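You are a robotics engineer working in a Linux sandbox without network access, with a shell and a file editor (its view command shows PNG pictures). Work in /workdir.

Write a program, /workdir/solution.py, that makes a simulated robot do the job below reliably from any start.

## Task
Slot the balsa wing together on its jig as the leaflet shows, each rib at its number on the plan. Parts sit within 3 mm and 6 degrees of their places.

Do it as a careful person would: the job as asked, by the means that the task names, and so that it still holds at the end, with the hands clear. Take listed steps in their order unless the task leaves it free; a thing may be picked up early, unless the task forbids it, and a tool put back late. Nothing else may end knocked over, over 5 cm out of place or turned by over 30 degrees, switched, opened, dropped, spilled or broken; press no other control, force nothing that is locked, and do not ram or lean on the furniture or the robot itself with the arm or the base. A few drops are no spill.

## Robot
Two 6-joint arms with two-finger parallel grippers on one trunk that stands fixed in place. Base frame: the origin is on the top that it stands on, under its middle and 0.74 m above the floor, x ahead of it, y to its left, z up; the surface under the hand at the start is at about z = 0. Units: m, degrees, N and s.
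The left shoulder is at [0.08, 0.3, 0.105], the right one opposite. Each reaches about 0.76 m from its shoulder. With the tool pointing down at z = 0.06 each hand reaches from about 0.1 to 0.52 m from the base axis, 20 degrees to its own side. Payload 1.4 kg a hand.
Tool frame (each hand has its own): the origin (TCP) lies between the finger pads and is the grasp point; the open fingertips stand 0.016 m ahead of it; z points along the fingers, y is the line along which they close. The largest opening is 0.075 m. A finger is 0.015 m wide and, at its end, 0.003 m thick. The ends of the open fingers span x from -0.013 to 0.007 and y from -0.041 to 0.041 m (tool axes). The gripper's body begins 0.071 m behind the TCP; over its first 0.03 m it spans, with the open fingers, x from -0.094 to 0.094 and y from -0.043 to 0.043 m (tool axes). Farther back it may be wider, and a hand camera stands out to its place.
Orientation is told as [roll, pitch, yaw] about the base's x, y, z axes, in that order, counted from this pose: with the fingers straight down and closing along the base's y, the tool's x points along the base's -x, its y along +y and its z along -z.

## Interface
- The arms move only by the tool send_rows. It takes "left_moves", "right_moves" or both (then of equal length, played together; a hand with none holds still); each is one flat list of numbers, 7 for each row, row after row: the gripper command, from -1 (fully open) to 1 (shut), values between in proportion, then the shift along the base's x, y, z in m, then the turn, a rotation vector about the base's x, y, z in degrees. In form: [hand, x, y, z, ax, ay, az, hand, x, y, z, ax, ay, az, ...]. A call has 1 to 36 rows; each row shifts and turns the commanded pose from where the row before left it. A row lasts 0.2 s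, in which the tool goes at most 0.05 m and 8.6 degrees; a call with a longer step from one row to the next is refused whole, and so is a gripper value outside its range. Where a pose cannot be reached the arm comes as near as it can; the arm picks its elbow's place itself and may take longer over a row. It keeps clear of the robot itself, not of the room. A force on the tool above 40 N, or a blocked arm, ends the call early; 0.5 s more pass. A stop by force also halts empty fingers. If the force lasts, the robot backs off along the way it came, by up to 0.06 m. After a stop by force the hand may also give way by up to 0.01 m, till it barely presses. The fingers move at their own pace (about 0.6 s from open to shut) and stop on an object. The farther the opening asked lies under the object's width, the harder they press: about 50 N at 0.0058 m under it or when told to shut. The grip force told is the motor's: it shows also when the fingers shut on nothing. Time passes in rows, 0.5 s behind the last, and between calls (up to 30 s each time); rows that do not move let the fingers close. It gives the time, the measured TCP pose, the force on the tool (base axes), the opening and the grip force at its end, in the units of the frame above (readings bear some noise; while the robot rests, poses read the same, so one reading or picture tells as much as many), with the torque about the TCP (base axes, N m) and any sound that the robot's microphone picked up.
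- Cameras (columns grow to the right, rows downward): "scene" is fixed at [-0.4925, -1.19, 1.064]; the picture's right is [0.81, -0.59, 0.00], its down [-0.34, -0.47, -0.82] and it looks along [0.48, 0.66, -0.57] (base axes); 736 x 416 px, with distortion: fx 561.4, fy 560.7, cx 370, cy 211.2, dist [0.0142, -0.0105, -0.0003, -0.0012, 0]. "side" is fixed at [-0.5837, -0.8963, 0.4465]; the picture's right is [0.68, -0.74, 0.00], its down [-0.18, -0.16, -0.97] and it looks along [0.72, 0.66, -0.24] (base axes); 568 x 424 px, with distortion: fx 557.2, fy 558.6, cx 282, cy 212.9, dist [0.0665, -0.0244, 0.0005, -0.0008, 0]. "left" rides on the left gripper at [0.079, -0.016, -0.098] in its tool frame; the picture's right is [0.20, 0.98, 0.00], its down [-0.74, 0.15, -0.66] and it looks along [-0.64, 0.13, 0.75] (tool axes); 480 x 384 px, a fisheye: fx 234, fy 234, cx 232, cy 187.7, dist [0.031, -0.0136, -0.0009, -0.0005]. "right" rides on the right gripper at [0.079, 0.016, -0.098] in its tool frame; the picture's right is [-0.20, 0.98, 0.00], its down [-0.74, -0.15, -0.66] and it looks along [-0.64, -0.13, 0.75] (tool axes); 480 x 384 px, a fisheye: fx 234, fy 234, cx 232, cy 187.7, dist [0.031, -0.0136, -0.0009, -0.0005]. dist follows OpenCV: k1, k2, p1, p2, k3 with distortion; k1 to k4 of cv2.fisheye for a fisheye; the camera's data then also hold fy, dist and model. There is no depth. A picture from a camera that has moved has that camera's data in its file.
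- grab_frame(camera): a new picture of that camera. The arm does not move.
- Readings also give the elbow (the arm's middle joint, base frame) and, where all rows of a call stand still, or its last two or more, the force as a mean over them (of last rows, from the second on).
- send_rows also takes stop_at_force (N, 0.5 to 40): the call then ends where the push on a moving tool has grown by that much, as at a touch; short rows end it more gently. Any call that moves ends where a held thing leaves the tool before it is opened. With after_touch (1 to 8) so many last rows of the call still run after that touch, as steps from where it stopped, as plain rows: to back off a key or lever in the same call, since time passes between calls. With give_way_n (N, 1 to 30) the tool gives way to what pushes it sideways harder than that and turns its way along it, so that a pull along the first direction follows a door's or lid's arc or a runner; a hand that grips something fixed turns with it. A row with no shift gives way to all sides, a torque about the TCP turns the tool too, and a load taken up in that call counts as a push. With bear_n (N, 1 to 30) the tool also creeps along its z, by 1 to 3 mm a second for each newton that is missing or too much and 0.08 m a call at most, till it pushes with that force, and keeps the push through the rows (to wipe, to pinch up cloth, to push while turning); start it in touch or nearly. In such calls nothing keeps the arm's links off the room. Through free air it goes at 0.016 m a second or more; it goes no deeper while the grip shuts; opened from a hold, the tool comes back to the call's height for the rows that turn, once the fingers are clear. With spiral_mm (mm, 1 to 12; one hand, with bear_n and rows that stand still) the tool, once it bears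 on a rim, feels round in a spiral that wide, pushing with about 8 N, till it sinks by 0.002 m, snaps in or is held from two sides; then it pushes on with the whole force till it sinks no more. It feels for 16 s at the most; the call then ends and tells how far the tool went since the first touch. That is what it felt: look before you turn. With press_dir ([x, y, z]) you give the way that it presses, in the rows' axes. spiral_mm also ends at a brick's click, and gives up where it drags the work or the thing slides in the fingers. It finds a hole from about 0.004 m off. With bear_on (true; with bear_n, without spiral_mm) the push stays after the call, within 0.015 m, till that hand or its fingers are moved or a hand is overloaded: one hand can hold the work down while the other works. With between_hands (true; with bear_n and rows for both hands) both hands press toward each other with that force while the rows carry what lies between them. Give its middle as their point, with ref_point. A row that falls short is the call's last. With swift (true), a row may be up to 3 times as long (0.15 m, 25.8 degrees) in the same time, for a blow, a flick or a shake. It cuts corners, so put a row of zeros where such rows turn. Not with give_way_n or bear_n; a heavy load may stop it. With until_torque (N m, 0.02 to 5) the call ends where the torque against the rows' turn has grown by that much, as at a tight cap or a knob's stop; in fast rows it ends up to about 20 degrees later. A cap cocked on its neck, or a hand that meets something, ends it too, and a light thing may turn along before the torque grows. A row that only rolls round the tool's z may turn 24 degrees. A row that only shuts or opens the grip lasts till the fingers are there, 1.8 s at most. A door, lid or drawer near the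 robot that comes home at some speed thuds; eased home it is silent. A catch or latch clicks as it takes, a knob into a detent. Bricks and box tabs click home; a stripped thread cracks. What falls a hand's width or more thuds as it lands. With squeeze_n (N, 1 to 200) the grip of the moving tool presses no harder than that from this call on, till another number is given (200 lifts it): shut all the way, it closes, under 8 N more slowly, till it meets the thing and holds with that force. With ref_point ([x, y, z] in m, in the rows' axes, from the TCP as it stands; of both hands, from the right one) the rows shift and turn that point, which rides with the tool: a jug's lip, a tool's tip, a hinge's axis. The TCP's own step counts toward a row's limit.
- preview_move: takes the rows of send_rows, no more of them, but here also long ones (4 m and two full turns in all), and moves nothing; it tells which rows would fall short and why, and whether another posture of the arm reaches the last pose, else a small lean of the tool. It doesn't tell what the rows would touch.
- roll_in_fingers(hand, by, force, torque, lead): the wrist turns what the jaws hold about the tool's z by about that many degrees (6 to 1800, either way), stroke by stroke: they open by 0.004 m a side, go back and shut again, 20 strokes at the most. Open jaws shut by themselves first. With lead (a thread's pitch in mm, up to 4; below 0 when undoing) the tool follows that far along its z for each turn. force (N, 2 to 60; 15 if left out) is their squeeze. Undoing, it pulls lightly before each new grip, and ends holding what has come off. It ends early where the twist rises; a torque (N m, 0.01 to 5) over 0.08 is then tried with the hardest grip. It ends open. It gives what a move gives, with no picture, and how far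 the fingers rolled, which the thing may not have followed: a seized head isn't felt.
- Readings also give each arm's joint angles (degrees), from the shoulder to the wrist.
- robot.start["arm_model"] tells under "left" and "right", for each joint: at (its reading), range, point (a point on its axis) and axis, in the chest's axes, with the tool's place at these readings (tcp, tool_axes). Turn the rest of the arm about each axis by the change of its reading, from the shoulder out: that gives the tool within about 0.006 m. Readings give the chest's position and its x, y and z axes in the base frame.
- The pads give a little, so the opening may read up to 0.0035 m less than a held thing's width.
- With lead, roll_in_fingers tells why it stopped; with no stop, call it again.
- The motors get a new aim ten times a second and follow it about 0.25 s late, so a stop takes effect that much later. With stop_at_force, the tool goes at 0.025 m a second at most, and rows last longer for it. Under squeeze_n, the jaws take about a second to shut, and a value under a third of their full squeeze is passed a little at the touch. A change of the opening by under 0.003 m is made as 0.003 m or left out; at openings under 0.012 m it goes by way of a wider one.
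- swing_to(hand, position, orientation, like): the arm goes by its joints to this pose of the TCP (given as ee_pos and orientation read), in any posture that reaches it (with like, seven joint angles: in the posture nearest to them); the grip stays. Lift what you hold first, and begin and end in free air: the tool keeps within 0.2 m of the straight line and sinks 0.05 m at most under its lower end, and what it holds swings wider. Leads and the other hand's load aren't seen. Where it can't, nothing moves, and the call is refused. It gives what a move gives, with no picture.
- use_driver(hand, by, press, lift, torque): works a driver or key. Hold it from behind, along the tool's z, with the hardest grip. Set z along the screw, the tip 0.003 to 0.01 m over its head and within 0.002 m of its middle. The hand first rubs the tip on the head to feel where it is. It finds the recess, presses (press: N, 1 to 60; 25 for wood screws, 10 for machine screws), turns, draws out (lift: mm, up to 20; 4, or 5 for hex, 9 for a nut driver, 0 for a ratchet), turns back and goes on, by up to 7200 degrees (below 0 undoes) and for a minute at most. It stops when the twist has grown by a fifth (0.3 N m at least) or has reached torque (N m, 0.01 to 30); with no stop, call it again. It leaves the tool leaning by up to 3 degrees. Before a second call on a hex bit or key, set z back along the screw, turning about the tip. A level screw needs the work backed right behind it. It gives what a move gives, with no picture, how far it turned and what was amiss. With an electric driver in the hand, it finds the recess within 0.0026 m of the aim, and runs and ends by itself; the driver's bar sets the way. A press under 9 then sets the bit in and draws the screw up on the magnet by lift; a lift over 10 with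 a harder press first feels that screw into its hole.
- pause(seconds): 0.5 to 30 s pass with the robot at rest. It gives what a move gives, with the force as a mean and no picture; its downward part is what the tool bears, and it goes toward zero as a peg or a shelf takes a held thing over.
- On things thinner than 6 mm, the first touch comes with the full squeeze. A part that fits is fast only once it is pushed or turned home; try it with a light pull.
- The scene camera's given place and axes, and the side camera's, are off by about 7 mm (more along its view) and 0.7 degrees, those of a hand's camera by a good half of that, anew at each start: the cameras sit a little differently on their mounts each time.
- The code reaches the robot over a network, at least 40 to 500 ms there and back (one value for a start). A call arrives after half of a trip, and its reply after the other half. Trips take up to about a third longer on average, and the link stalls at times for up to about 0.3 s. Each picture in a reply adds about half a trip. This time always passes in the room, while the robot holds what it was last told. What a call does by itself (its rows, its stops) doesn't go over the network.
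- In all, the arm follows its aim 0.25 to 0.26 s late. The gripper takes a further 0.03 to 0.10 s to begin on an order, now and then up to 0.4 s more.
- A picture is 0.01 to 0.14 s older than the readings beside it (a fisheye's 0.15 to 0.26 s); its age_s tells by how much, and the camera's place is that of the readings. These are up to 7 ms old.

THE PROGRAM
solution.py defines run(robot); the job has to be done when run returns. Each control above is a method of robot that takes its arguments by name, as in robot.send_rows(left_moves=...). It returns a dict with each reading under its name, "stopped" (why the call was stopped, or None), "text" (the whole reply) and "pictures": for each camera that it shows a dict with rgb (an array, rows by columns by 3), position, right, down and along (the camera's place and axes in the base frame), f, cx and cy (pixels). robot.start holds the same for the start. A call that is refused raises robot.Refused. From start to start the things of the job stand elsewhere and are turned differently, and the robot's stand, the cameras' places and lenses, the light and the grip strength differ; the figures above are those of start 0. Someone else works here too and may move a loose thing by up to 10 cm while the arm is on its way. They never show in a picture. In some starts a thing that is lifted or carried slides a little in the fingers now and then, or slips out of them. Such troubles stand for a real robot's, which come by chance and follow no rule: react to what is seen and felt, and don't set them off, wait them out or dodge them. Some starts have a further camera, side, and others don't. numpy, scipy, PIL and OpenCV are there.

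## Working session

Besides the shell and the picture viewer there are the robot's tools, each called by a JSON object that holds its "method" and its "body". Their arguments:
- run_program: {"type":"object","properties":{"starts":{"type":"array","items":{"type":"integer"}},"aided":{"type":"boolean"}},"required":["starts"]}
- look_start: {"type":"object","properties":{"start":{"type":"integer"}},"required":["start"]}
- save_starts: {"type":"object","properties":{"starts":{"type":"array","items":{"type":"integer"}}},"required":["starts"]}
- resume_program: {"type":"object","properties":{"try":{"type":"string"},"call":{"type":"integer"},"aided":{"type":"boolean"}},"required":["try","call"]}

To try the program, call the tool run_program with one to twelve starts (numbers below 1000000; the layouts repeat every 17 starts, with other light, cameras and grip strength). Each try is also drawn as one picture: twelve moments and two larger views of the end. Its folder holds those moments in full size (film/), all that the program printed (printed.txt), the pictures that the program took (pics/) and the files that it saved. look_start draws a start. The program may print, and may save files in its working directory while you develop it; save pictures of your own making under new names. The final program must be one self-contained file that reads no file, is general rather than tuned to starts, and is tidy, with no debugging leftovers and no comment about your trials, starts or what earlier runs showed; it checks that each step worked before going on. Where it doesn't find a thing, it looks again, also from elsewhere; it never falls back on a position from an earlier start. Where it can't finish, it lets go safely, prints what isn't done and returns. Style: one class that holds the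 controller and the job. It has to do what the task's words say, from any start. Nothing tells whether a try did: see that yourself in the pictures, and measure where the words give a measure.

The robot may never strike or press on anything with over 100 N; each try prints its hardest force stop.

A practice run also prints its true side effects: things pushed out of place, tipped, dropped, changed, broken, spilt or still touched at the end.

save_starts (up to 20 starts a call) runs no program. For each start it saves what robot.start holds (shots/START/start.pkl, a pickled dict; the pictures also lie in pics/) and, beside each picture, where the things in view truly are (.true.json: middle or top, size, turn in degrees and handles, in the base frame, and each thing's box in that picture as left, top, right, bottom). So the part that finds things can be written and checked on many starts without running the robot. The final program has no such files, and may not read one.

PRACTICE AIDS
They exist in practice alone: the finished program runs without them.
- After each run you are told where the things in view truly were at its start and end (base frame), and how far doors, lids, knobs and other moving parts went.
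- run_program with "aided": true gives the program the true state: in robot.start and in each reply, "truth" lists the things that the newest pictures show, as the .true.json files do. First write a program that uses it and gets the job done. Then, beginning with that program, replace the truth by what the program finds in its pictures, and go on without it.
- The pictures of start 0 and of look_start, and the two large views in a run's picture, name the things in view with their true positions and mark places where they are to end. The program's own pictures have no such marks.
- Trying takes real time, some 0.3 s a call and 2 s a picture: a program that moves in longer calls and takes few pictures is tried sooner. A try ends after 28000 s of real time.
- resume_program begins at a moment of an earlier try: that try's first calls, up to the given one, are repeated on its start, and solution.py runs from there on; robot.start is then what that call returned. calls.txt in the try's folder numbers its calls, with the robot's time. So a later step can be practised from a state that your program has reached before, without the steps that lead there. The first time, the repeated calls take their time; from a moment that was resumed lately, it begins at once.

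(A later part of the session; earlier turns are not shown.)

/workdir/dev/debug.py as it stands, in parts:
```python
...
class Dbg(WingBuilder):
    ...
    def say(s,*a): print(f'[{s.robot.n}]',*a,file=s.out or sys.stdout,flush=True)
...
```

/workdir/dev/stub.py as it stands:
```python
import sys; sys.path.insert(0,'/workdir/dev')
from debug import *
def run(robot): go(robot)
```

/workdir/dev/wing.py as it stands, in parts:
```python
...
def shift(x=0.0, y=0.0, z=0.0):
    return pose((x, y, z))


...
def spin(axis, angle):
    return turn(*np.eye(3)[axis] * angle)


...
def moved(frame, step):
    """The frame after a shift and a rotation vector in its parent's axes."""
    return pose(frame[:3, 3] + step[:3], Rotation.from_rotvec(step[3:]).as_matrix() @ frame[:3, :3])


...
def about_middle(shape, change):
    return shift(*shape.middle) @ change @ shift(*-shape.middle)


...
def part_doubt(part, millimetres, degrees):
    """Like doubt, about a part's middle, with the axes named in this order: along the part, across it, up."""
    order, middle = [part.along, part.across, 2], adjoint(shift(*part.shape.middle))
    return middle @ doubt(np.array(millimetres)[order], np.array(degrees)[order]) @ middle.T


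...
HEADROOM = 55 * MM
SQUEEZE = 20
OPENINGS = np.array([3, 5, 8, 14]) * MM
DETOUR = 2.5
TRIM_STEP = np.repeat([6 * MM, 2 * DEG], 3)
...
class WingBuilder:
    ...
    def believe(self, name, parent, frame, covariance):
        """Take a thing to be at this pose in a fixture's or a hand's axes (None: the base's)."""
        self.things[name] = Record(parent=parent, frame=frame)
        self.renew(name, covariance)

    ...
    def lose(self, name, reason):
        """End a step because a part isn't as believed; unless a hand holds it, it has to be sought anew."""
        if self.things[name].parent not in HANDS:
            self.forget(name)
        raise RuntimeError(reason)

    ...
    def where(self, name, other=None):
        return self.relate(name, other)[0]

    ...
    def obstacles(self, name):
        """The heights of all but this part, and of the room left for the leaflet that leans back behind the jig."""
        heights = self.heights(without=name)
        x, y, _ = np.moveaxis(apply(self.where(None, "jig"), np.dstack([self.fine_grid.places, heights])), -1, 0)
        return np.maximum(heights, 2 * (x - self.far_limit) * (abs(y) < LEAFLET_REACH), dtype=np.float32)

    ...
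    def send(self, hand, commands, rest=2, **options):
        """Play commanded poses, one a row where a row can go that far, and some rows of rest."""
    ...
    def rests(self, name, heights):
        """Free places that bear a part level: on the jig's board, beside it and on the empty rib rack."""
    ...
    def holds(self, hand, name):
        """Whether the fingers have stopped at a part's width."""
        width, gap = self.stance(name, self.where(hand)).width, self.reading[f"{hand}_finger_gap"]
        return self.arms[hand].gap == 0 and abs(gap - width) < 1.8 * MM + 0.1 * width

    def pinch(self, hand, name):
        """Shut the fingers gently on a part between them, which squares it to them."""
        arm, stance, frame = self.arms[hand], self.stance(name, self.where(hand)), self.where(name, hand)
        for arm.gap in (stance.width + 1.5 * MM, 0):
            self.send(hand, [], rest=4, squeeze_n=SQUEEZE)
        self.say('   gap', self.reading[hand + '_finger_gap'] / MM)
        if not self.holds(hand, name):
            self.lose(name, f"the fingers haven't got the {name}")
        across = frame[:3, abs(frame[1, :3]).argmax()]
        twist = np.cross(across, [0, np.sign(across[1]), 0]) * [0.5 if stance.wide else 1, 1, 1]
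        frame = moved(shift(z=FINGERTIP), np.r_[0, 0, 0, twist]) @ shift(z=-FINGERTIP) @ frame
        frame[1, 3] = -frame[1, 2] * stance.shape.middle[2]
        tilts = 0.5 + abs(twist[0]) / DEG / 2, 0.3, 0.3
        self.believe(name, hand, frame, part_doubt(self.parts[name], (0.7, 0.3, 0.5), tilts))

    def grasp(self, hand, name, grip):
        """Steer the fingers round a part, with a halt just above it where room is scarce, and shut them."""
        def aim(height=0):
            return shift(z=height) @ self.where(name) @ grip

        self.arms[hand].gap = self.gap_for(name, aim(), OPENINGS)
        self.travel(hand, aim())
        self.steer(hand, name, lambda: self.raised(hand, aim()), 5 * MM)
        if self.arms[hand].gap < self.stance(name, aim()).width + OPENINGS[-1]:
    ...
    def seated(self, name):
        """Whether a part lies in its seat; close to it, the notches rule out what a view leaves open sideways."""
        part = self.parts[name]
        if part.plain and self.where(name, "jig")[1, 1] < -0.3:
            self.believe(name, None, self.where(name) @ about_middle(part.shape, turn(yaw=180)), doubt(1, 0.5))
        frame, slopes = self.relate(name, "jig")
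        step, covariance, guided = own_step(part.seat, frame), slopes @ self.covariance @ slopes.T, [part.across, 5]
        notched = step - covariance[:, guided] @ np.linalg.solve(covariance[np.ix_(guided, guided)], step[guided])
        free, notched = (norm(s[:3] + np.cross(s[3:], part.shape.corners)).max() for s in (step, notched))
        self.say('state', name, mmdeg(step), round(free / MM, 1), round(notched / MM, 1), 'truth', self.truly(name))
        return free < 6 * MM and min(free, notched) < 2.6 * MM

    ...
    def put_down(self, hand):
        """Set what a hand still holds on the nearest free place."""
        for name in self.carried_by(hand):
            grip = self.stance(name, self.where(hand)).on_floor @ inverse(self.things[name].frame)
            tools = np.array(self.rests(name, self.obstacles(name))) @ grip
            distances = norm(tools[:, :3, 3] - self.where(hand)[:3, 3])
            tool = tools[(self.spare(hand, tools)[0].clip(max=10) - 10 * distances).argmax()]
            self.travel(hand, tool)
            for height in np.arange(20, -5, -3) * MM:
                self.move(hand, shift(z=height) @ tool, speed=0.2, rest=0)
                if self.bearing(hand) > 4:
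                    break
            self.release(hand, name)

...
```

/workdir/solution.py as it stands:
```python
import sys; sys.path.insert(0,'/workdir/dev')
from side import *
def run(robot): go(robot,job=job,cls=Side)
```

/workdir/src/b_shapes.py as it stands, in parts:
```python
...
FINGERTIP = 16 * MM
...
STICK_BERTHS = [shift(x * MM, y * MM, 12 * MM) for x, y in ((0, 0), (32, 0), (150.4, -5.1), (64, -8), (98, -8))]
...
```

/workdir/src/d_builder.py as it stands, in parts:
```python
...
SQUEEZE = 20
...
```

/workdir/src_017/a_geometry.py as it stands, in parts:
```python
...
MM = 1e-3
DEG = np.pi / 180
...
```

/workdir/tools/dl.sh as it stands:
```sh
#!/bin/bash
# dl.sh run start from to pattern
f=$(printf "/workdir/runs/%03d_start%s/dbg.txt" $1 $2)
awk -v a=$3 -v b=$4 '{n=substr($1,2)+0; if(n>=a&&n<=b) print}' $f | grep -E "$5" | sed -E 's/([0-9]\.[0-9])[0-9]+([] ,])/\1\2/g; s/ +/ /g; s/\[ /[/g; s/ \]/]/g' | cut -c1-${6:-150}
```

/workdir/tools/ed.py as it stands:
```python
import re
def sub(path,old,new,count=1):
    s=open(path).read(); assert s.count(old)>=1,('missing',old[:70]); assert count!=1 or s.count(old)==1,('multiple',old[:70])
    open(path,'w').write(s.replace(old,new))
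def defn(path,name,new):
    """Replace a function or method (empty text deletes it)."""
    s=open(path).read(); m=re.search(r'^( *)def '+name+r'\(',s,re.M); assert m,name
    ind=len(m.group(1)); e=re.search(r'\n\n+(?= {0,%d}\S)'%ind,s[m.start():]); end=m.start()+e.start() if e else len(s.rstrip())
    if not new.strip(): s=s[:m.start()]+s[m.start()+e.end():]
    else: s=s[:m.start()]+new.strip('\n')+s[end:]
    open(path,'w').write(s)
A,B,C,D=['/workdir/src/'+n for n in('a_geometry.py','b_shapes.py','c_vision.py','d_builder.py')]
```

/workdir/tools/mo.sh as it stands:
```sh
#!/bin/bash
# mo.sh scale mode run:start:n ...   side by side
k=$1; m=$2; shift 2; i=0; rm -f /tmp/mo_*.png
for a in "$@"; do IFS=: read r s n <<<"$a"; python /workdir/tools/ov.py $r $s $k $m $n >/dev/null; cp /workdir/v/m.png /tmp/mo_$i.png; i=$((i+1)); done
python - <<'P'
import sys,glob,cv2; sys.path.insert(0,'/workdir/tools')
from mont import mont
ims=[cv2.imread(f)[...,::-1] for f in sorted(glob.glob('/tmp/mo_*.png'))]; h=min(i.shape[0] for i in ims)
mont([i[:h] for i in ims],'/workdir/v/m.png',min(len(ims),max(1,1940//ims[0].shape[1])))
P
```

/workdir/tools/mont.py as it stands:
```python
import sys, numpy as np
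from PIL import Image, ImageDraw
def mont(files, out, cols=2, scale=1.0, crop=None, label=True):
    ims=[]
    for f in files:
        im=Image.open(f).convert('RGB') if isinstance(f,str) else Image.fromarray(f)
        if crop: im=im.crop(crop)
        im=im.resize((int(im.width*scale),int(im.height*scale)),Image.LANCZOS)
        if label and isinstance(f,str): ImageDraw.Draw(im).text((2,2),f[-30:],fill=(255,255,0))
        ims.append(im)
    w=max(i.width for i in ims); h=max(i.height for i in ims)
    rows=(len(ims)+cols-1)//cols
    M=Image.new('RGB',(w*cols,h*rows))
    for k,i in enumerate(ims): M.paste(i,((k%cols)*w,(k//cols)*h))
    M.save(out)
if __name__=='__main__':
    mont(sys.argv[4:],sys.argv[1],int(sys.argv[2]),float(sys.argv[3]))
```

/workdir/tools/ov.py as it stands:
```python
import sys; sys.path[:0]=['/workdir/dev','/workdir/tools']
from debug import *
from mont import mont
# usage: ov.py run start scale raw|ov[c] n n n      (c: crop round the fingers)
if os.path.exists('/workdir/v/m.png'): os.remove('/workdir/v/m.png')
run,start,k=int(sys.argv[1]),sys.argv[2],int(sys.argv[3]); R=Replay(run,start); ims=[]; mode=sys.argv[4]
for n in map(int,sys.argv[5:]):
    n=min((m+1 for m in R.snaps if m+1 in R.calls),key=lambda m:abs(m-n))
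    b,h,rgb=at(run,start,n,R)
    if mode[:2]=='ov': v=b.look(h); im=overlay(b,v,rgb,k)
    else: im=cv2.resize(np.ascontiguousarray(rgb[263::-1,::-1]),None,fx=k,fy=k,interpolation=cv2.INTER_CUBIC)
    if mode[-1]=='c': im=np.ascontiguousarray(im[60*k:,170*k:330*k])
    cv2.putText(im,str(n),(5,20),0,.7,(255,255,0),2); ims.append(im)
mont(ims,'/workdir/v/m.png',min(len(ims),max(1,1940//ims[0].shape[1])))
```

{"method": "run_program", "body": {"starts": [131,132,133,134,135,137], "aided": true}}

```text
start 131: the program ran to its end; ended at 680 s after 305 calls; force stops 0; side effects: none; picture: runs/020_start131/film.png
truly, at the start (base frame, m): number one rib middle [0.388, -0.329, 0.018], turned 180.0 degrees; number two rib middle [0.289, -0.326, 0.018], turned -180.0 degrees; number three rib middle [0.454, -0.324, 0.018], turned 180.0 degrees; number four rib middle [0.223, -0.322, 0.018], turned -180.0 degrees; number five rib middle [0.355, -0.32, 0.018], turned -180.0 degrees; number six rib middle [0.487, -0.317, 0.018], turned -180.0 degrees; number seven rib middle [0.256, -0.315, 0.018], turned -180.0 degrees; number eight rib middle [0.421, -0.313, 0.018], turned -180.0 degrees; number nine rib middle [0.322, -0.311, 0.018], turned -180.0 degrees; main spar middle [0.381, 0.222, 0.019], turned 0.0 degrees; rear spar middle [0.381, 0.254, 0.018], turned 0.0 degrees; trailing edge strip middle [0.38, 0.372, 0.016], turned 6.0 degrees; leading edge dowel middle [0.383, 0.286, 0.016], turned 0.0 degrees; top spar middle [0.383, 0.32, 0.016], turned 0.0 degrees; wing tip block middle [0.459, -0.022, 0.008], turned -6.0 degrees; black gear middle [0.343, -0.51, 0.019], turned -90.0 degrees
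truly, at the end (base frame, m): number one rib middle [0.388, -0.329, 0.018], turned 180.0 degrees; number two rib middle [0.289, -0.326, 0.018], turned -180.0 degrees; number three rib middle [0.454, -0.324, 0.018], turned 180.0 degrees; number four rib middle [0.223, -0.322, 0.018], turned -180.0 degrees; number five rib middle [0.355, -0.32, 0.018], turned -180.0 degrees; number six rib middle [0.487, -0.317, 0.018], turned -180.0 degrees; number seven rib middle [0.256, -0.315, 0.018], turned -180.0 degrees; number eight rib middle [0.421, -0.313, 0.018], turned -180.0 degrees; number nine rib middle [0.322, -0.311, 0.018], turned -180.0 degrees; main spar middle [0.381, 0.222, 0.019], turned 0.0 degrees; rear spar middle [0.381, 0.254, 0.018], turned 0.0 degrees; trailing edge strip middle [0.38, 0.372, 0.016], turned 6.0 degrees; leading edge dowel middle [0.34, 0.111, 0.016], turned 29.0 degrees; top spar middle [0.292, -0.011, 0.016], turned -150.0 degrees; wing tip block middle [0.437, -0.051, 0.008], turned 0.0 degrees; ball bearing middle [0.233, -0.51, 0.017], turned -90.0 degrees
laid down
got top spar 0 22.3 5.3
laid down
got tip block 1 75.0 30.4
laid down
got dowel 30 7.0 75.0
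calls 305 sim 680.1 cpu 203 wall 760

start 132: the program ran to its end; ended at 985 s after 376 calls; force stops 0; side effects: none; picture: runs/020_start132/film.png
truly, at the start (base frame, m): number one rib middle [0.388, -0.229, 0.018], turned 180.0 degrees; number two rib middle [0.289, -0.226, 0.018], turned -180.0 degrees; number three rib middle [0.454, -0.224, 0.018], turned 180.0 degrees; number four rib middle [0.223, -0.222, 0.018], turned -180.0 degrees; number five rib middle [0.355, -0.22, 0.018], turned -180.0 degrees; number six rib middle [0.487, -0.217, 0.018], turned -180.0 degrees; number seven rib middle [0.256, -0.215, 0.018], turned -180.0 degrees; number eight rib middle [0.421, -0.213, 0.018], turned -180.0 degrees; number nine rib middle [0.322, -0.211, 0.018], turned -180.0 degrees; main spar middle [0.327, 0.186, 0.019], turned -159.0 degrees; rear spar middle [0.381, 0.354, 0.018], turned 0.0 degrees; trailing edge strip middle [0.38, 0.472, 0.016], turned 6.0 degrees; leading edge dowel middle [0.383, 0.386, 0.016], turned 0.0 degrees; top spar middle [0.383, 0.42, 0.016], turned 0.0 degrees; wing tip block middle [0.458, 0.028, 0.008], turned -171.0 degrees; black gear middle [0.343, -0.41, 0.019], turned -90.0 degrees
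truly, at the end (base frame, m): number one rib middle [0.388, -0.229, 0.018], turned 180.0 degrees; number two rib middle [0.289, -0.226, 0.018], turned -180.0 degrees; number three rib middle [0.454, -0.224, 0.018], turned 180.0 degrees; number four rib middle [0.223, -0.222, 0.018], turned -180.0 degrees; number five rib middle [0.355, -0.22, 0.018], turned -180.0 degrees; number six rib middle [0.487, -0.217, 0.018], turned -180.0 degrees; number seven rib middle [0.256, -0.215, 0.018], turned -180.0 degrees; number eight rib middle [0.421, -0.213, 0.018], turned -180.0 degrees; number nine rib middle [0.322, -0.211, 0.018], turned -180.0 degrees; main spar middle [0.327, 0.186, 0.019], turned -159.0 degrees; rear spar middle [0.381, 0.354, 0.018], turned 0.0 degrees; trailing edge strip middle [0.38, 0.472, 0.016], turned 6.0 degrees; leading edge dowel middle [0.385, 0.367, 0.016], turned 0.0 degrees; top spar middle [0.343, 0.01, 0.015], turned -30.0 degrees; wing tip block middle [0.341, 0.088, 0.02], turned -151.0 degrees; ball bearing middle [0.233, -0.41, 0.017], turned -90.0 degrees
laid down
the fingers haven't got the top spar
got top spar 90 7.0 74.9
laid down
got tip block 1 74.9 30.4
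laid down
no grip reaches the dowel
calls 376 sim 984.9 cpu 334 wall 1050

start 133: the program ran to its end; ended at 772 s after 286 calls; force stops 0; side effects: none; picture: runs/020_start133/film.png
truly, at the start (base frame, m): number one rib middle [0.388, -0.229, 0.018], turned 180.0 degrees; number two rib middle [0.289, -0.226, 0.018], turned -180.0 degrees; number three rib middle [0.454, -0.224, 0.018], turned 180.0 degrees; number four rib middle [0.223, -0.222, 0.018], turned -180.0 degrees; number five rib middle [0.355, -0.22, 0.018], turned -180.0 degrees; number six rib middle [0.487, -0.217, 0.018], turned -180.0 degrees; number seven rib middle [0.256, -0.215, 0.018], turned -180.0 degrees; number eight rib middle [0.421, -0.213, 0.018], turned -180.0 degrees; number nine rib middle [0.322, -0.211, 0.018], turned -180.0 degrees; main spar middle [0.327, 0.177, 0.019], turned 8.0 degrees; rear spar middle [0.381, 0.354, 0.018], turned 0.0 degrees; trailing edge strip middle [0.38, 0.472, 0.016], turned 6.0 degrees; leading edge dowel middle [0.383, 0.386, 0.016], turned 0.0 degrees; top spar middle [0.383, 0.42, 0.016], turned 0.0 degrees; wing tip block middle [0.465, -0.001, 0.008], turned 18.0 degrees; black gear middle [0.343, -0.41, 0.019], turned -90.0 degrees
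truly, at the end (base frame, m): number one rib middle [0.388, -0.229, 0.018], turned 180.0 degrees; number two rib middle [0.289, -0.226, 0.018], turned -180.0 degrees; number three rib middle [0.454, -0.224, 0.018], turned 180.0 degrees; number four rib middle [0.223, -0.222, 0.018], turned -180.0 degrees; number five rib middle [0.355, -0.22, 0.018], turned -180.0 degrees; number six rib middle [0.487, -0.217, 0.018], turned -180.0 degrees; number seven rib middle [0.256, -0.215, 0.018], turned -180.0 degrees; number eight rib middle [0.421, -0.213, 0.018], turned -180.0 degrees; number nine rib middle [0.322, -0.211, 0.018], turned -180.0 degrees; main spar middle [0.327, 0.177, 0.019], turned 8.0 degrees; rear spar middle [0.381, 0.354, 0.018], turned 0.0 degrees; trailing edge strip middle [0.38, 0.472, 0.016], turned 6.0 degrees; leading edge dowel middle [0.382, 0.386, 0.016], turned 0.0 degrees; top spar middle [0.34, 0.091, 0.016], turned -150.0 degrees; wing tip block middle [0.439, 0.008, 0.008], turned -1.0 degrees; ball bearing middle [0.233, -0.41, 0.017], turned -90.0 degrees
laid down
got top spar 180 5.4 14.3
laid down
got tip block 1 75.0 30.4
laid down
no grip reaches the dowel
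calls 286 sim 772.3 cpu 294 wall 922

start 134: the program ran to its end; ended at 690 s after 295 calls; force stops 0; side effects: none; picture: runs/020_start134/film.png
truly, at the start (base frame, m): number one rib middle [0.388, -0.229, 0.018], turned 180.0 degrees; number two rib middle [0.289, -0.226, 0.018], turned -180.0 degrees; number three rib middle [0.454, -0.224, 0.018], turned 180.0 degrees; number four rib middle [0.223, -0.222, 0.018], turned -180.0 degrees; number five rib middle [0.355, -0.22, 0.018], turned -180.0 degrees; number six rib middle [0.487, -0.217, 0.018], turned -180.0 degrees; number seven rib middle [0.256, -0.215, 0.018], turned -180.0 degrees; number eight rib middle [0.421, -0.213, 0.018], turned -180.0 degrees; number nine rib middle [0.322, -0.211, 0.018], turned -180.0 degrees; main spar middle [0.381, 0.322, 0.019], turned 0.0 degrees; rear spar middle [0.381, 0.354, 0.018], turned 0.0 degrees; trailing edge strip middle [0.38, 0.472, 0.016], turned 6.0 degrees; leading edge dowel middle [0.383, 0.386, 0.016], turned 0.0 degrees; top spar middle [0.383, 0.42, 0.016], turned 0.0 degrees; wing tip block middle [0.456, -0.052, 0.008], turned 2.0 degrees; black gear middle [0.343, -0.41, 0.019], turned -90.0 degrees
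truly, at the end (base frame, m): number one rib middle [0.388, -0.229, 0.018], turned 180.0 degrees; number two rib middle [0.289, -0.226, 0.018], turned -180.0 degrees; number three rib middle [0.454, -0.224, 0.018], turned 180.0 degrees; number four rib middle [0.223, -0.222, 0.018], turned -180.0 degrees; number five rib middle [0.355, -0.22, 0.018], turned -180.0 degrees; number six rib middle [0.487, -0.217, 0.018], turned -180.0 degrees; number seven rib middle [0.256, -0.215, 0.018], turned -180.0 degrees; number eight rib middle [0.421, -0.213, 0.018], turned -180.0 degrees; number nine rib middle [0.322, -0.211, 0.018], turned -180.0 degrees; main spar middle [0.381, 0.322, 0.019], turned 0.0 degrees; rear spar middle [0.381, 0.354, 0.018], turned 0.0 degrees; trailing edge strip middle [0.38, 0.472, 0.016], turned 6.0 degrees; leading edge dowel middle [0.339, 0.128, 0.016], turned -30.0 degrees; top spar middle [0.339, 0.012, 0.016], turned 120.0 degrees; wing tip block middle [0.438, -0.03, 0.008], turned 0.0 degrees; ball bearing middle [0.233, -0.41, 0.017], turned -90.0 degrees
laid down
got top spar 1 5.4 74.8
laid down
got tip block 1 75.0 30.6
laid down
got dowel 1 7.2 74.6
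calls 295 sim 690.4 cpu 190 wall 736

start 135: the program ran to its end; ended at 340 s after 112 calls; force stops 0; side effects: wing top spar is still touched; picture: runs/020_start135/film.png
truly, at the start (base frame, m): number one rib middle [0.388, -0.229, 0.018], turned 180.0 degrees; number two rib middle [0.289, -0.226, 0.018], turned -180.0 degrees; number three rib middle [0.454, -0.224, 0.018], turned 180.0 degrees; number four rib middle [0.223, -0.222, 0.018], turned -180.0 degrees; number five rib middle [0.355, -0.22, 0.018], turned -180.0 degrees; number six rib middle [0.487, -0.217, 0.018], turned -180.0 degrees; number seven rib middle [0.256, -0.215, 0.018], turned -180.0 degrees; number eight rib middle [0.421, -0.213, 0.018], turned -180.0 degrees; number nine rib middle [0.322, -0.211, 0.018], turned -180.0 degrees; main spar middle [0.244, 0.065, 0.019], turned -131.0 degrees; rear spar middle [0.384, 0.341, 0.018], turned 1.0 degrees; trailing edge strip middle [0.38, 0.472, 0.016], turned 6.0 degrees; leading edge dowel middle [0.383, 0.386, 0.016], turned 0.0 degrees; top spar middle [0.383, 0.42, 0.016], turned 0.0 degrees; wing tip block middle [0.428, -0.057, 0.008], turned 179.0 degrees; black gear middle [0.343, -0.41, 0.019], turned -90.0 degrees
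truly, at the end (base frame, m): number one rib middle [0.388, -0.229, 0.018], turned 180.0 degrees; number two rib middle [0.289, -0.226, 0.018], turned -180.0 degrees; number three rib middle [0.454, -0.224, 0.018], turned 180.0 degrees; number four rib middle [0.223, -0.222, 0.018], turned -180.0 degrees; number five rib middle [0.355, -0.22, 0.018], turned -180.0 degrees; number six rib middle [0.487, -0.217, 0.018], turned -180.0 degrees; number seven rib middle [0.256, -0.215, 0.018], turned -180.0 degrees; number eight rib middle [0.421, -0.213, 0.018], turned -180.0 degrees; number nine rib middle [0.322, -0.211, 0.018], turned -180.0 degrees; main spar middle [0.244, 0.065, 0.019], turned -131.0 degrees; rear spar middle [0.384, 0.341, 0.018], turned 1.0 degrees; trailing edge strip middle [0.38, 0.472, 0.016], turned 6.0 degrees; leading edge dowel middle [0.383, 0.386, 0.016], turned 0.0 degrees; top spar middle [0.309, -0.019, 0.146], turned -41.0 degrees; wing tip block middle [0.428, -0.057, 0.008], turned 179.0 degrees; ball bearing middle [0.233, -0.41, 0.017], turned -90.0 degrees
laid down
the top spar isn't where it was
EXC ValueError('matmul: Input operand 1 has a mismatch in its core dimension 0, with gufunc signature (n?,k),(k,m?)->(n?,m?) (size 4 is different from 0)')
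calls 112 sim 339.4 cpu 171 wall 512

start 137: the program ran to its end; ended at 685 s after 273 calls; force stops 0; side effects: none; picture: runs/020_start137/film.png
truly, at the start (base frame, m): number one rib middle [0.388, -0.329, 0.018], turned 180.0 degrees; number two rib middle [0.289, -0.326, 0.018], turned -180.0 degrees; number three rib middle [0.454, -0.324, 0.018], turned 180.0 degrees; number four rib middle [0.223, -0.322, 0.018], turned -180.0 degrees; number five rib middle [0.355, -0.32, 0.018], turned -180.0 degrees; number six rib middle [0.487, -0.317, 0.018], turned -180.0 degrees; number seven rib middle [0.256, -0.315, 0.018], turned -180.0 degrees; number eight rib middle [0.421, -0.313, 0.018], turned -180.0 degrees; number nine rib middle [0.322, -0.311, 0.018], turned -180.0 degrees; main spar middle [0.357, 0.058, 0.019], turned -82.0 degrees; rear spar middle [0.381, 0.254, 0.018], turned 0.0 degrees; trailing edge strip middle [0.38, 0.372, 0.016], turned 6.0 degrees; leading edge dowel middle [0.383, 0.286, 0.016], turned 0.0 degrees; top spar middle [0.383, 0.32, 0.016], turned 0.0 degrees; wing tip block middle [0.476, -0.012, 0.008], turned -5.0 degrees; black gear middle [0.343, -0.51, 0.019], turned -90.0 degrees
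truly, at the end (base frame, m): number one rib middle [0.388, -0.329, 0.018], turned 180.0 degrees; number two rib middle [0.289, -0.326, 0.018], turned -180.0 degrees; number three rib middle [0.454, -0.324, 0.018], turned 180.0 degrees; number four rib middle [0.223, -0.322, 0.018], turned -180.0 degrees; number five rib middle [0.355, -0.32, 0.018], turned -180.0 degrees; number six rib middle [0.487, -0.317, 0.018], turned -180.0 degrees; number seven rib middle [0.256, -0.315, 0.018], turned -180.0 degrees; number eight rib middle [0.421, -0.313, 0.018], turned -180.0 degrees; number nine rib middle [0.322, -0.311, 0.018], turned -180.0 degrees; main spar middle [0.357, 0.058, 0.019], turned -82.0 degrees; rear spar middle [0.381, 0.254, 0.018], turned 0.0 degrees; trailing edge strip middle [0.38, 0.372, 0.016], turned 6.0 degrees; leading edge dowel middle [0.178, 0.108, 0.004], turned -90.0 degrees; top spar middle [0.444, 0.07, 0.004], turned -90.0 degrees; wing tip block middle [0.287, -0.013, 0.02], turned 29.0 degrees; ball bearing middle [0.233, -0.51, 0.017], turned -90.0 degrees
laid down
got top spar 42 5.2 74.8
laid down
got tip block 1 75.2 30.4
laid down
got dowel 0 7.2 75.2
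calls 273 sim 684.6 cpu 261 wall 820
```

```bash
cd /workdir && for s in 131 132 133 135 137; do echo == $s; tools/dl.sh 20 $s 0 999 "LAY|plan|TROUBLE|gap|state" 170 | cut -c1-175; done; tail -12 runs/020_start135/dbg.txt
```

```text
== 131
[47] state top spar [114.9 329.7 -16.0 -0.7 0.6 89.9] 498.4 504.3 truth (array([112. , 327.5, -16.3]), 0.0, 0, [0.0, 0.0])
[47] plan top spar left grip 4 fetch [0 0] 0.1 direct 0.1 None
[56] gap 5.3
[58] LAY top spar (array(9.05), 81.98168429749848)
[62] TROUBLE laid down
[86] state top spar [108.1 326.4 -13.2 -52.8 51.4 78.1] 494.9 375.2 truth (array([108. , 327.5, -15.3]), 0.0, 62, [0.0, 0.0])
[95] gap 7.3
[113] gap 5.3
[132] state top spar [12.6 -2.2 -16.6 -0.5 -0.5 -59.5] 188.4 382.7 truth (array([15. , -3.5, -16.3]), -150.0, 0, [0.0, 0.0])
[132] plan top spar right grip 13 fetch [0 0] 0.3 direct 0.3 None
[150] gap 5.3
[166] state tip block [184.3 141.2 -11.9 0.0 0.2 83.2] 314.9 296.9 truth (array([163.7, 167.1 , -12.]), -6.0, 0, [0.0, 0.0])
[166] plan tip block right grip 2 fetch [0 0] 1.1 direct 1.1 None
[178] gap 30.4
[180] LAY tip block (array(47.92), 127.0760673980986)
[184] TROUBLE laid down
[208] state tip block [190.2 138.9 -11.9 -0.0 -0.1 90.0] 323.9 192.2 truth (array([166.7, 164.1 , -12.]), 0.0, 0, [0.0, 0.0])
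[208] plan tip block right grip 2 fetch [0 0] 1.4 direct 1.4 None
[223] gap 30.4
[239] state dowel [146.1 295.9 -3.0 0.0 0.0 90.0] 501.9 263.6 truth (array([143.2, 293.5 , -3.3]), 0.0, 0, [0.0, 0.0])
[239] plan dowel left grip 4 fetch [0 0] 0.0 direct 0.0 None
[249] gap 7.0
[251] LAY dowel (array(22.91), 88.50069361822955)
[255] TROUBLE laid down
[279] state dowel [136.1 296.1 -3.5 0.1 0.2 -90.0] 501.5 296.1 truth (array([139.2, 293.5 , -3.3]), 0.0, 30, [0.0, 0.0])
[279] plan dowel left grip 13 fetch [0 0] 0.7 direct inf (array([326.5, 115.6, 12.]), -55)
[288] gap 7.0
== 132
[49] state top spar [114.8 329.5 -16.0 -0.5 0.5 89.9] 498.2 368.1 truth (array([112. , 327.5, -16.3]), 0.0, 0, [0.0, 0.0])
[49] plan top spar left grip 4 fetch [0 0] 0.0 direct 0.0 None
[61] gap 5.4
[63] LAY top spar (array(38.63), 97.99672981182)
[67] TROUBLE laid down
[91] state top spar [115.9 309.5 -12.8 -54.8 54.3 77.0] 489.1 363.3 truth (array([115. , 311.5, -16.3]), 0.0, 180, [0.0, 0.0])
[106] gap 5.1000000000000005
[106] TROUBLE the fingers haven't got the top spar
[130] state top spar [111.6 310.2 -12.4 -55.5 -55.5 -76.8] 494.0 364.3 truth (array([115. , 312.5, -16.3]), 0.0, 180, [0.0, 0.0])
[151] gap 5.4
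[172] gap 7.0
[191] state top spar [70.7 -80.6 -15.4 0.3 0.3 59.6] 254.2 82.3 truth (array([70. , -82.5, -17.3]), -31.0, 90, [0.0, 0.0])
[191] plan top spar left grip 22 fetch [0 0] 0.9 direct 0.9 None
[201] gap 7.0
[217] state tip block [183.6 140.4 -12.0 -0.0 0.0 -81.0] 281.1 244.8 truth (array([162.7, 117.1 , -12.]), -171.0, 0, [0.0, 0.0])
[217] plan tip block right grip 6 fetch [0 0] 2.9 direct 2.9 None
[227] gap 30.4
[229] LAY tip block (array(9.33), 97.37031503890007)
[233] TROUBLE laid down
[257] state tip block [203.3 138.6 -12.1 0.2 -0.0 -68.9] 287.2 203.2 truth (array([186.7, 117.1 , -12.]), -159.0, 0, [0.0, 0.0])
[257] plan tip block left grip 2 fetch [0 0] 1.6 direct 6.3 (array([323.1, 78.2, 12.]), -60)
[267] gap 30.4
[286] state tip block [60.0 197.7 -0.2 -0.3 -0.1 -60.2] 248.0 235.0 truth (array([47.7, 177.1 , 0.]), -150.0, 0, [0.0, 0.0])
[286] plan tip block right grip 5 fetch [0 0] 1.8 direct 1.8 None
[296] gap 30.4
[312] state dowel [146.1 295.7 -3.0 0.2 -0.2 89.9] 501.6 380.8 truth (array([143.2, 293.5 , -3.3]), 0.0, 0, [0.0, 0.0])
[312] plan dowel left grip 22 fetch [0 0] 0.4 direct 0.4 None
[325] gap 7.0
[327] LAY dowel (array(34.55), 104.00995469982786)
[331] TROUBLE laid down
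[375] state dowel [141.6 276.3 -3.1 0.2 0.4 -90.0] 494.6 276.4 truth (array([145.2, 274.5 , -3.3]), 0.0, 150, [0.0, 0.0])
== 133
[49] state top spar [114.7 329.5 -16.1 -0.7 0.7 89.9] 498.3 371.9 truth (array([112. , 327.5, -16.3]), 0.0, 0, [0.0, 0.0])
[49] plan top spar left grip 4 fetch [0 0] 0.0 direct 0.0 None
[58] gap 5.3
[60] LAY top spar (array(31.67), 94.91090514273681)
[64] TROUBLE laid down
[108] state top spar [113.5 317.9 -11.0 -75.1 66.7 71.4] 505.0 404.0 truth (array([112. , 319.5, -15.3]), 5.0, 90, [0.0, 0.0])
[117] gap 7.0
[138] gap 5.3
[157] state top spar [64.1 -1.2 -17.1 -0.4 0.2 -59.9] 240.6 445.4 truth (array([66. , -2.5, -16.3]), -150.0, 180, [0.0, 0.0])
[157] plan top spar left grip 4 fetch [0 0] 0.4 direct 0.4 None
[166] gap 5.4
[182] state tip block [201.0 63.4 -11.9 -0.0 0. 107.9] 291.7 218.6 truth (array([169.7, 88.1 , -12.]), 18.0, 0, [0.0, 0.0])
[182] plan tip block left grip 11 fetch [0 0] 1.5 direct 67.5 (array([221.6 , 57.8, 12.]), 61)
[191] gap 30.099999999999998
[193] LAY tip block (array(53.65), 107.29587091373591)
[197] TROUBLE laid down
[220] state tip block [204.2 67.6 -12.1 -0.1 -0.0 84.6] 274.8 205.8 truth (array([182.7, 93.1 , -12.]), -5.0, 0, [0.0, 0.0])
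[220] plan tip block right grip 1 fetch [0 0] 2.9 direct 2.9 None
[229] gap 30.4
[245] state dowel [145.9 295.8 -2.9 0.1 -0.1 90.0] 501.7 323.8 truth (array([143.2, 293.5 , -3.3]), 0.0, 0, [0.0, 0.0])
[245] plan dowel left grip 4 fetch [0 0] 0.0 direct 0.0 None
[255] gap 7.0
[257] LAY dowel (array(20.65), 83.69067627411422)
[261] TROUBLE laid down
[285] state dowel [139.9 295.1 -1.9 -0.2 -0.1 -90.] 504.0 295.3 truth (array([142.2, 293.5 , -3.3]), 0.0, 0, [0.0, 0.0])
== 135
[51] state top spar [115.2 329.8 -16.3 -0.5 0.4 89.8] 498.6 612.6 truth (array([112. , 327.5, -16.3]), 0.0, 0, [0.0, 0.0])
[51] plan top spar left grip 4 fetch [0 0] 0.1 direct 0.1 None
[60] gap 5.1000000000000005
[62] LAY top spar (array(28.46), 91.55001741143052)
[66] TROUBLE laid down
[90] state top spar [112.4 332.8 -12.6 48.4 48.7 -80.3] 502.3 366.2 truth (array([115. , 327.5, -15.3]), 0.0, 60, [0.0, 0.0])
[102] gap 7.4
[108] TROUBLE the top spar isn't where it was
== 137
[49] state top spar [114.8 329.5 -16.2 -0.6 0.6 89.9] 498.3 407.3 truth (array([112. , 327.5, -16.3]), 0.0, 0, [0.0, 0.0])
[49] plan top spar left grip 3 fetch [0 0] 0.2 direct 0.2 None
[58] gap 5.199999999999999
[60] LAY top spar (array(22.17), 92.74248589448574)
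[64] TROUBLE laid down
[88] state top spar [118.3 331.2 -13.8 33.9 -33.1 85.2] 503.5 349.4 truth (array([114. , 326.5, -15.3]), 0.0, 42, [0.0, 0.0])
[88] plan top spar left grip 22 fetch [0 0] 0.9 direct 0.9 None
[97] gap 5.199999999999999
[113] state tip block [202.7 150.6 -12.7 -1.5 1.6 82.4] 333.2 299.5 truth (array([180.7, 177.1 , -12.]), -5.0, 0, [0.0, 0.0])
[113] plan tip block right grip 2 fetch [0 0] 3.2 direct 3.2 None
[126] gap 30.4
[128] LAY tip block (array(54.02), 120.97837222413659)
[132] TROUBLE laid down
[176] state tip block [207.8 152.9 -12.2 -0.3 -0.2 94.6] 350.7 209.9 truth (array([181.7, 178.1 , -12.]), 5.0, 0, [0.0, 0.0])
[176] plan tip block right grip 1 fetch [0 0] 2.7 direct 2.7 None
[188] gap 30.4
[204] state dowel [146.2 295.8 -3.1 0.0 -0. 90.0] 501.9 273.3 truth (array([143.2, 293.5 , -3.3]), 0.0, 0, [0.0, 0.0])
[204] plan dowel left grip 4 fetch [0 0] 0.0 direct 0.0 None
[214] gap 6.8
[216] LAY dowel (array(19.85), 85.55988011098113)
[220] TROUBLE laid down
[244] state dowel [139.6 295.6 -3.3 -0.3 -0.3 -89.9] 503.9 295.8 truth (array([142.2, 293.5 , -3.3]), 0.0, 0, [0.0, 0.0])
[244] plan dowel left grip 49 fetch [0 0] 0.7 direct inf (array([176.9, -75.5, -0.]), 177)
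[256] gap 7.199999999999999
    try: (job or cls.run)(b)
         ~~~~~~~~~~~~~~~~^^^
  File "/workdir/dev/side.py", line 25, in job
    try: b.fit(n)
         ~~~~~^^^
  File "/workdir/dev/wing.py", line 1730, in fit
    self.put_down(hand)
    ~~~~~~~~~~~~~^^^^^^
  File "/workdir/dev/wing.py", line 1700, in put_down
    tools = np.array(self.rests(name, self.obstacles(name))) @ grip
            ~~~~~~~~~~~~~~~~~~~~~~~~~~~~~~~~~~~~~~~~~~~~~~~~~^~~~~~
ValueError: matmul: Input operand 1 has a mismatch in its core dimension 0, with gufunc signature (n?,k),(k,m?)->(n?,m?) (size 4 is different from 0)
```

```bash
cd /workdir && tools/dl.sh 20 135 90 112 "look|shows|TROUBLE|handover|steer" 170 | cut -c1-170; tools/mo.sh 1 ov 20:135:100 20:135:108
```

```text
[90] look l stra:48/351 le:65/77 resp:62/247 tred:47/84 do:35/146! tosp:25/204!
[90] handover -30 right 0 0 inf inf 0.0
[90] handover 30 right 0 0 inf inf 0.0
[90] handover 150 left 48 31 0.7 0.4 0.083
[90] handover 210 left 48 31 0.9 0.4 0.083
[94] look l stra:49/276 le:37/106! ji:81/180 resp:50/152 tred:42/114 do:48/53 tosp:64/118
[94] shows top spar 59 63 121 0 3504
[94] steer [0.3 2.6 -0.5 0.5 -0.1 -0.0] aim [-0.2 0.3 -0.1 -1.3 -0.3 -0.] trim [0.5 -1.4 -0.2 -0.1 -0.0 -0.1] -0.6
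[97] look l stra:44/239 le:37/107! ji:82/165 masp:87/17 resp:49/152 tred:39/93 do:56/55 tosp:69/108
[97] shows top spar 70 71 104 0 4616
[97] steer [-0.3 -0.2 1.0 0.0 -0. 0.1] aim [-0.3 -0.6 -1.1 0.3 -0.3 0.1] trim [0.5 -0.3 -1.3 -0.2 -0.0 -0.0] 0.1
[100] look l stra:46/237 le:34/107! ji:83/164 masp:83/19 resp:50/156 tred:37/96! do:64/55 tosp:75/104
[100] shows top spar 75 74 102 0 4672
[100] steer [-0.1 0.1 -0.1 -0.1 -0.0 0.0] aim [-0.0 -0.1 -0.3 -0.0 -0.0 0.0] trim [0.6 -0.4 -1.3 -0.1 0.0 -0.0] -0.8
[108] look l ji:75/162 masp:76/233 ri2:37/16! ri4:55/20 ri7:44/17 ri9:48/10 tibl:63/13 tosp:27/36!
[108] shows top spar 24 21 36 175 3293
[108] shows top spar 24 21 36 175 3293
[108] shows top spar 24 24 36 175 3293
[108] TROUBLE the top spar isn't where it was
```

View /workdir/v/m.png

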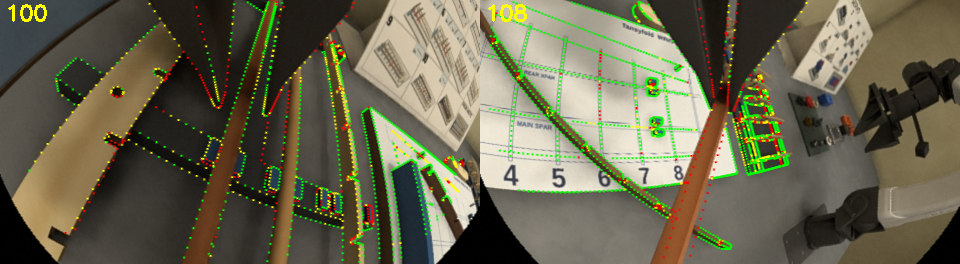

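```bash
cd /workdir && python - <<'P'
import sys; sys.path.insert(0,'tools')
from ed import *
defn(D,'pinch','''    def pinch(self, hand, name):
        """Shut the fingers gently on a part between them, which squares it to them.

        A plain stick's sides look alike, so it is the width felt that tells how it lies.
        """
        arm, part, seen = self.arms[hand], self.parts[name], self.stance(name, self.where(hand))
        for arm.gap in (seen.width + 1.5 * MM, 0):
            self.send(hand, [], rest=4, squeeze_n=SQUEEZE)
        self.say('   gap', self.reading[hand + '_finger_gap'] / MM)
        stance = min([seen] + [part, *part.sides] * part.plain,
                     key=lambda stance: abs(stance.width - PADS_GIVE - self.reading[f"{hand}_finger_gap"]))
        self.things[name].frame = self.things[name].frame @ about_middle(part.shape, spin(part.along, stance.roll - seen.roll))
        if not self.holds(hand, name):
            self.lose(name, f"the fingers haven't got the {name}")
        frame = self.where(name, hand)
        across = frame[:3, abs(frame[1, :3]).argmax()]
        twist = np.cross(across, [0, np.sign(across[1]), 0]) * [0.5 if stance.wide else 1, 1, 1]
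        frame = moved(shift(z=FINGERTIP), np.r_[0, 0, 0, twist]) @ shift(z=-FINGERTIP) @ frame
        frame[1, 3] = -frame[1, 2] * part.shape.middle[2]
        self.believe(name, hand, frame, part_doubt(part, (0.7, 0.3, 0.5), (0.5 + abs(twist[0]) / DEG / 2, 0.3, 0.3)))
        if stance is not seen:
            raise RuntimeError(f"the {name} has another side up than it seemed")
''')
sub(D,'''SQUEEZE = 20
''','''SQUEEZE = 20
PADS_GIVE = 0.7 * MM
''')
sub(D,'''        if part.plain and self.where(name, "jig")[1, 1] < -0.3:''','''        if part.plain and self.where(name, "jig")[1, 1] + self.where(name, "stick rack")[1, 1] / 2 < 0:''')
sub(D,'''            tools = np.array(self.rests(name, self.obstacles(name))) @ grip
''','''            rests = self.rests(name, self.obstacles(name)) or [self.where("stick rack") @ STICK_BERTHS[2]]
            tools = np.array(rests) @ grip
''')
sub(D,'''"""Set what a hand still holds on the nearest free place."""''','''"""Set what a hand still holds on the nearest free place, or else on the flat end of the stick rack."""''')
P
./mk; for a in "14 2 55" "14 10 70" "14 16 55" "14 11 51"; do python tools/t18.py $a; done
```

```text
[0] plan main spar left grip 4 fetch [0 0] 0.0 direct 0.0 None
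[332] plan tip block right grip 7 fetch [9 0] 4.2 direct inf (array([ 276.43, -216.58,   13.19]), 118)
[354] plan tip block right grip 4 fetch [0 0] 0.0 direct 0.0 None
far 0.155
masp 20 120 178; resp 20 131 187; tred 20 150 159; ri1 42 335 124; ri2 42 348 95; ri3 42 344 91; ri4 21 164 86; ri5 21 173 93; ri6 41 326 77; ri7 21 176 72; ri8 21 175 150; ri9 21 173 70; tibl 42 342 75; do 22 172 165; tosp 21 144 162; 
[0] plan main spar right grip 13 fetch [0 0] 0.0 direct 0.0 None
[290] plan tip block right grip 1 fetch [0 0] 2.3 direct 2.3 None
far 0.155
masp 20 107 49; resp 21 145 188; tred 20 137 159; ri1 21 157 139; ri2 21 173 95; ri3 41 318 90; ri4 21 176 86; ri5 21 173 85; ri6 41 319 77; ri7 21 176 73; ri8 21 175 149; ri9 21 173 70; tibl 20 148 101; do 22 156 166; tosp 21 154 161; 
[0] plan main spar left grip 4 fetch [0 0] 0.0 direct 0.0 None
[332] plan tip block right grip 12 fetch [0 3] 2.3 direct 22.6 (array([ 281.4 , -176.38,   13.57]), -55)
[352] plan tip block right grip 4 fetch [0 0] 0.0 direct 0.0 None
far 0.194
masp 20 124 138; resp 20 140 215; tred 20 132 194; ri1 42 337 122; ri2 42 344 95; ri3 42 340 91; ri4 21 165 86; ri5 21 171 92; ri6 41 315 88; ri7 21 174 72; ri8 21 171 149; ri9 21 171 70; tibl 40 283 173; do 22 178 197; tosp 21 152 193; 
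[0] plan main spar left grip 4 fetch [0 0] 0.1 direct 0.1 None
[248] plan tip block right grip 12 fetch [0 0] 0.4 direct inf (array([ 313.84, -290.83,   13.23]), -117)
[268] plan tip block right grip 5 fetch [0 0] 0.2 direct 0.2 None
far 0.236
masp 20 130 205; resp 20 139 200; tred 20 134 191; ri1 21 157 140; ri2 21 172 95; ri3 21 171 191; ri4 21 171 86; ri5 21 171 83; ri6 21 173 215; ri7 21 171 73; ri8 21 153 149; ri9 20 132 104; tibl 40 280 215; do 22 153 195; tosp 21 151 187; 
```

```bash
cd /workdir && cp dev/stub.py solution.py && rm -rf src_021 && cp -r src src_021 && cat tools/ev.py | head -30
```

```text
# moves of things that no hand holds, and stops
import sys,re; sys.path[:0]=['/workdir/dev','/workdir/tools']
from debug import *
run=int(sys.argv[1]); INV={v:k for k,v in TRUE.items()}
for d in sorted(glob.glob(f'/workdir/runs/{run:03d}_start*')):
    st=d.split('start')[1]; last={}; held=set(); out=[]
    for e in entries(run,st):
        if e['kind']=='snap':
            for k,t in e['d']['things'].items():
                if t.parent in HANDS and k in TRUE: last.pop(TRUE[k],None); held={TRUE[k]}
            continue
        r=e['r']
        if r.get('stopped'): out.append(f"[{e['n']}] STOP {r['stopped'][:90]}")
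        if e['kind']=='send_rows' and all(r[h+'_finger_force']<5 for h in HANDS) and held:
            last.pop(held.pop(),None)
        if e['kind']!='grab_frame': continue
        for t in r.get('truth') or []:
            n=t['name']
            if n in last and n not in held and (norm(np.subtract(t['centre'],last[n][1]['centre']))>.0035 or abs(t['tilt']-last[n][1]['tilt'])>8 and 'dowel' not in n):
                out.append(f"[{last[n][0]}-{e['n']}] {INV.get(n,n)} {last[n][1]['centre']} -> {t['centre']} yaw {t['yaw']} tilt {t['tilt']}")
            last[n]=e['n'],t
    print(st,*out[:8],sep='\n   ')
```

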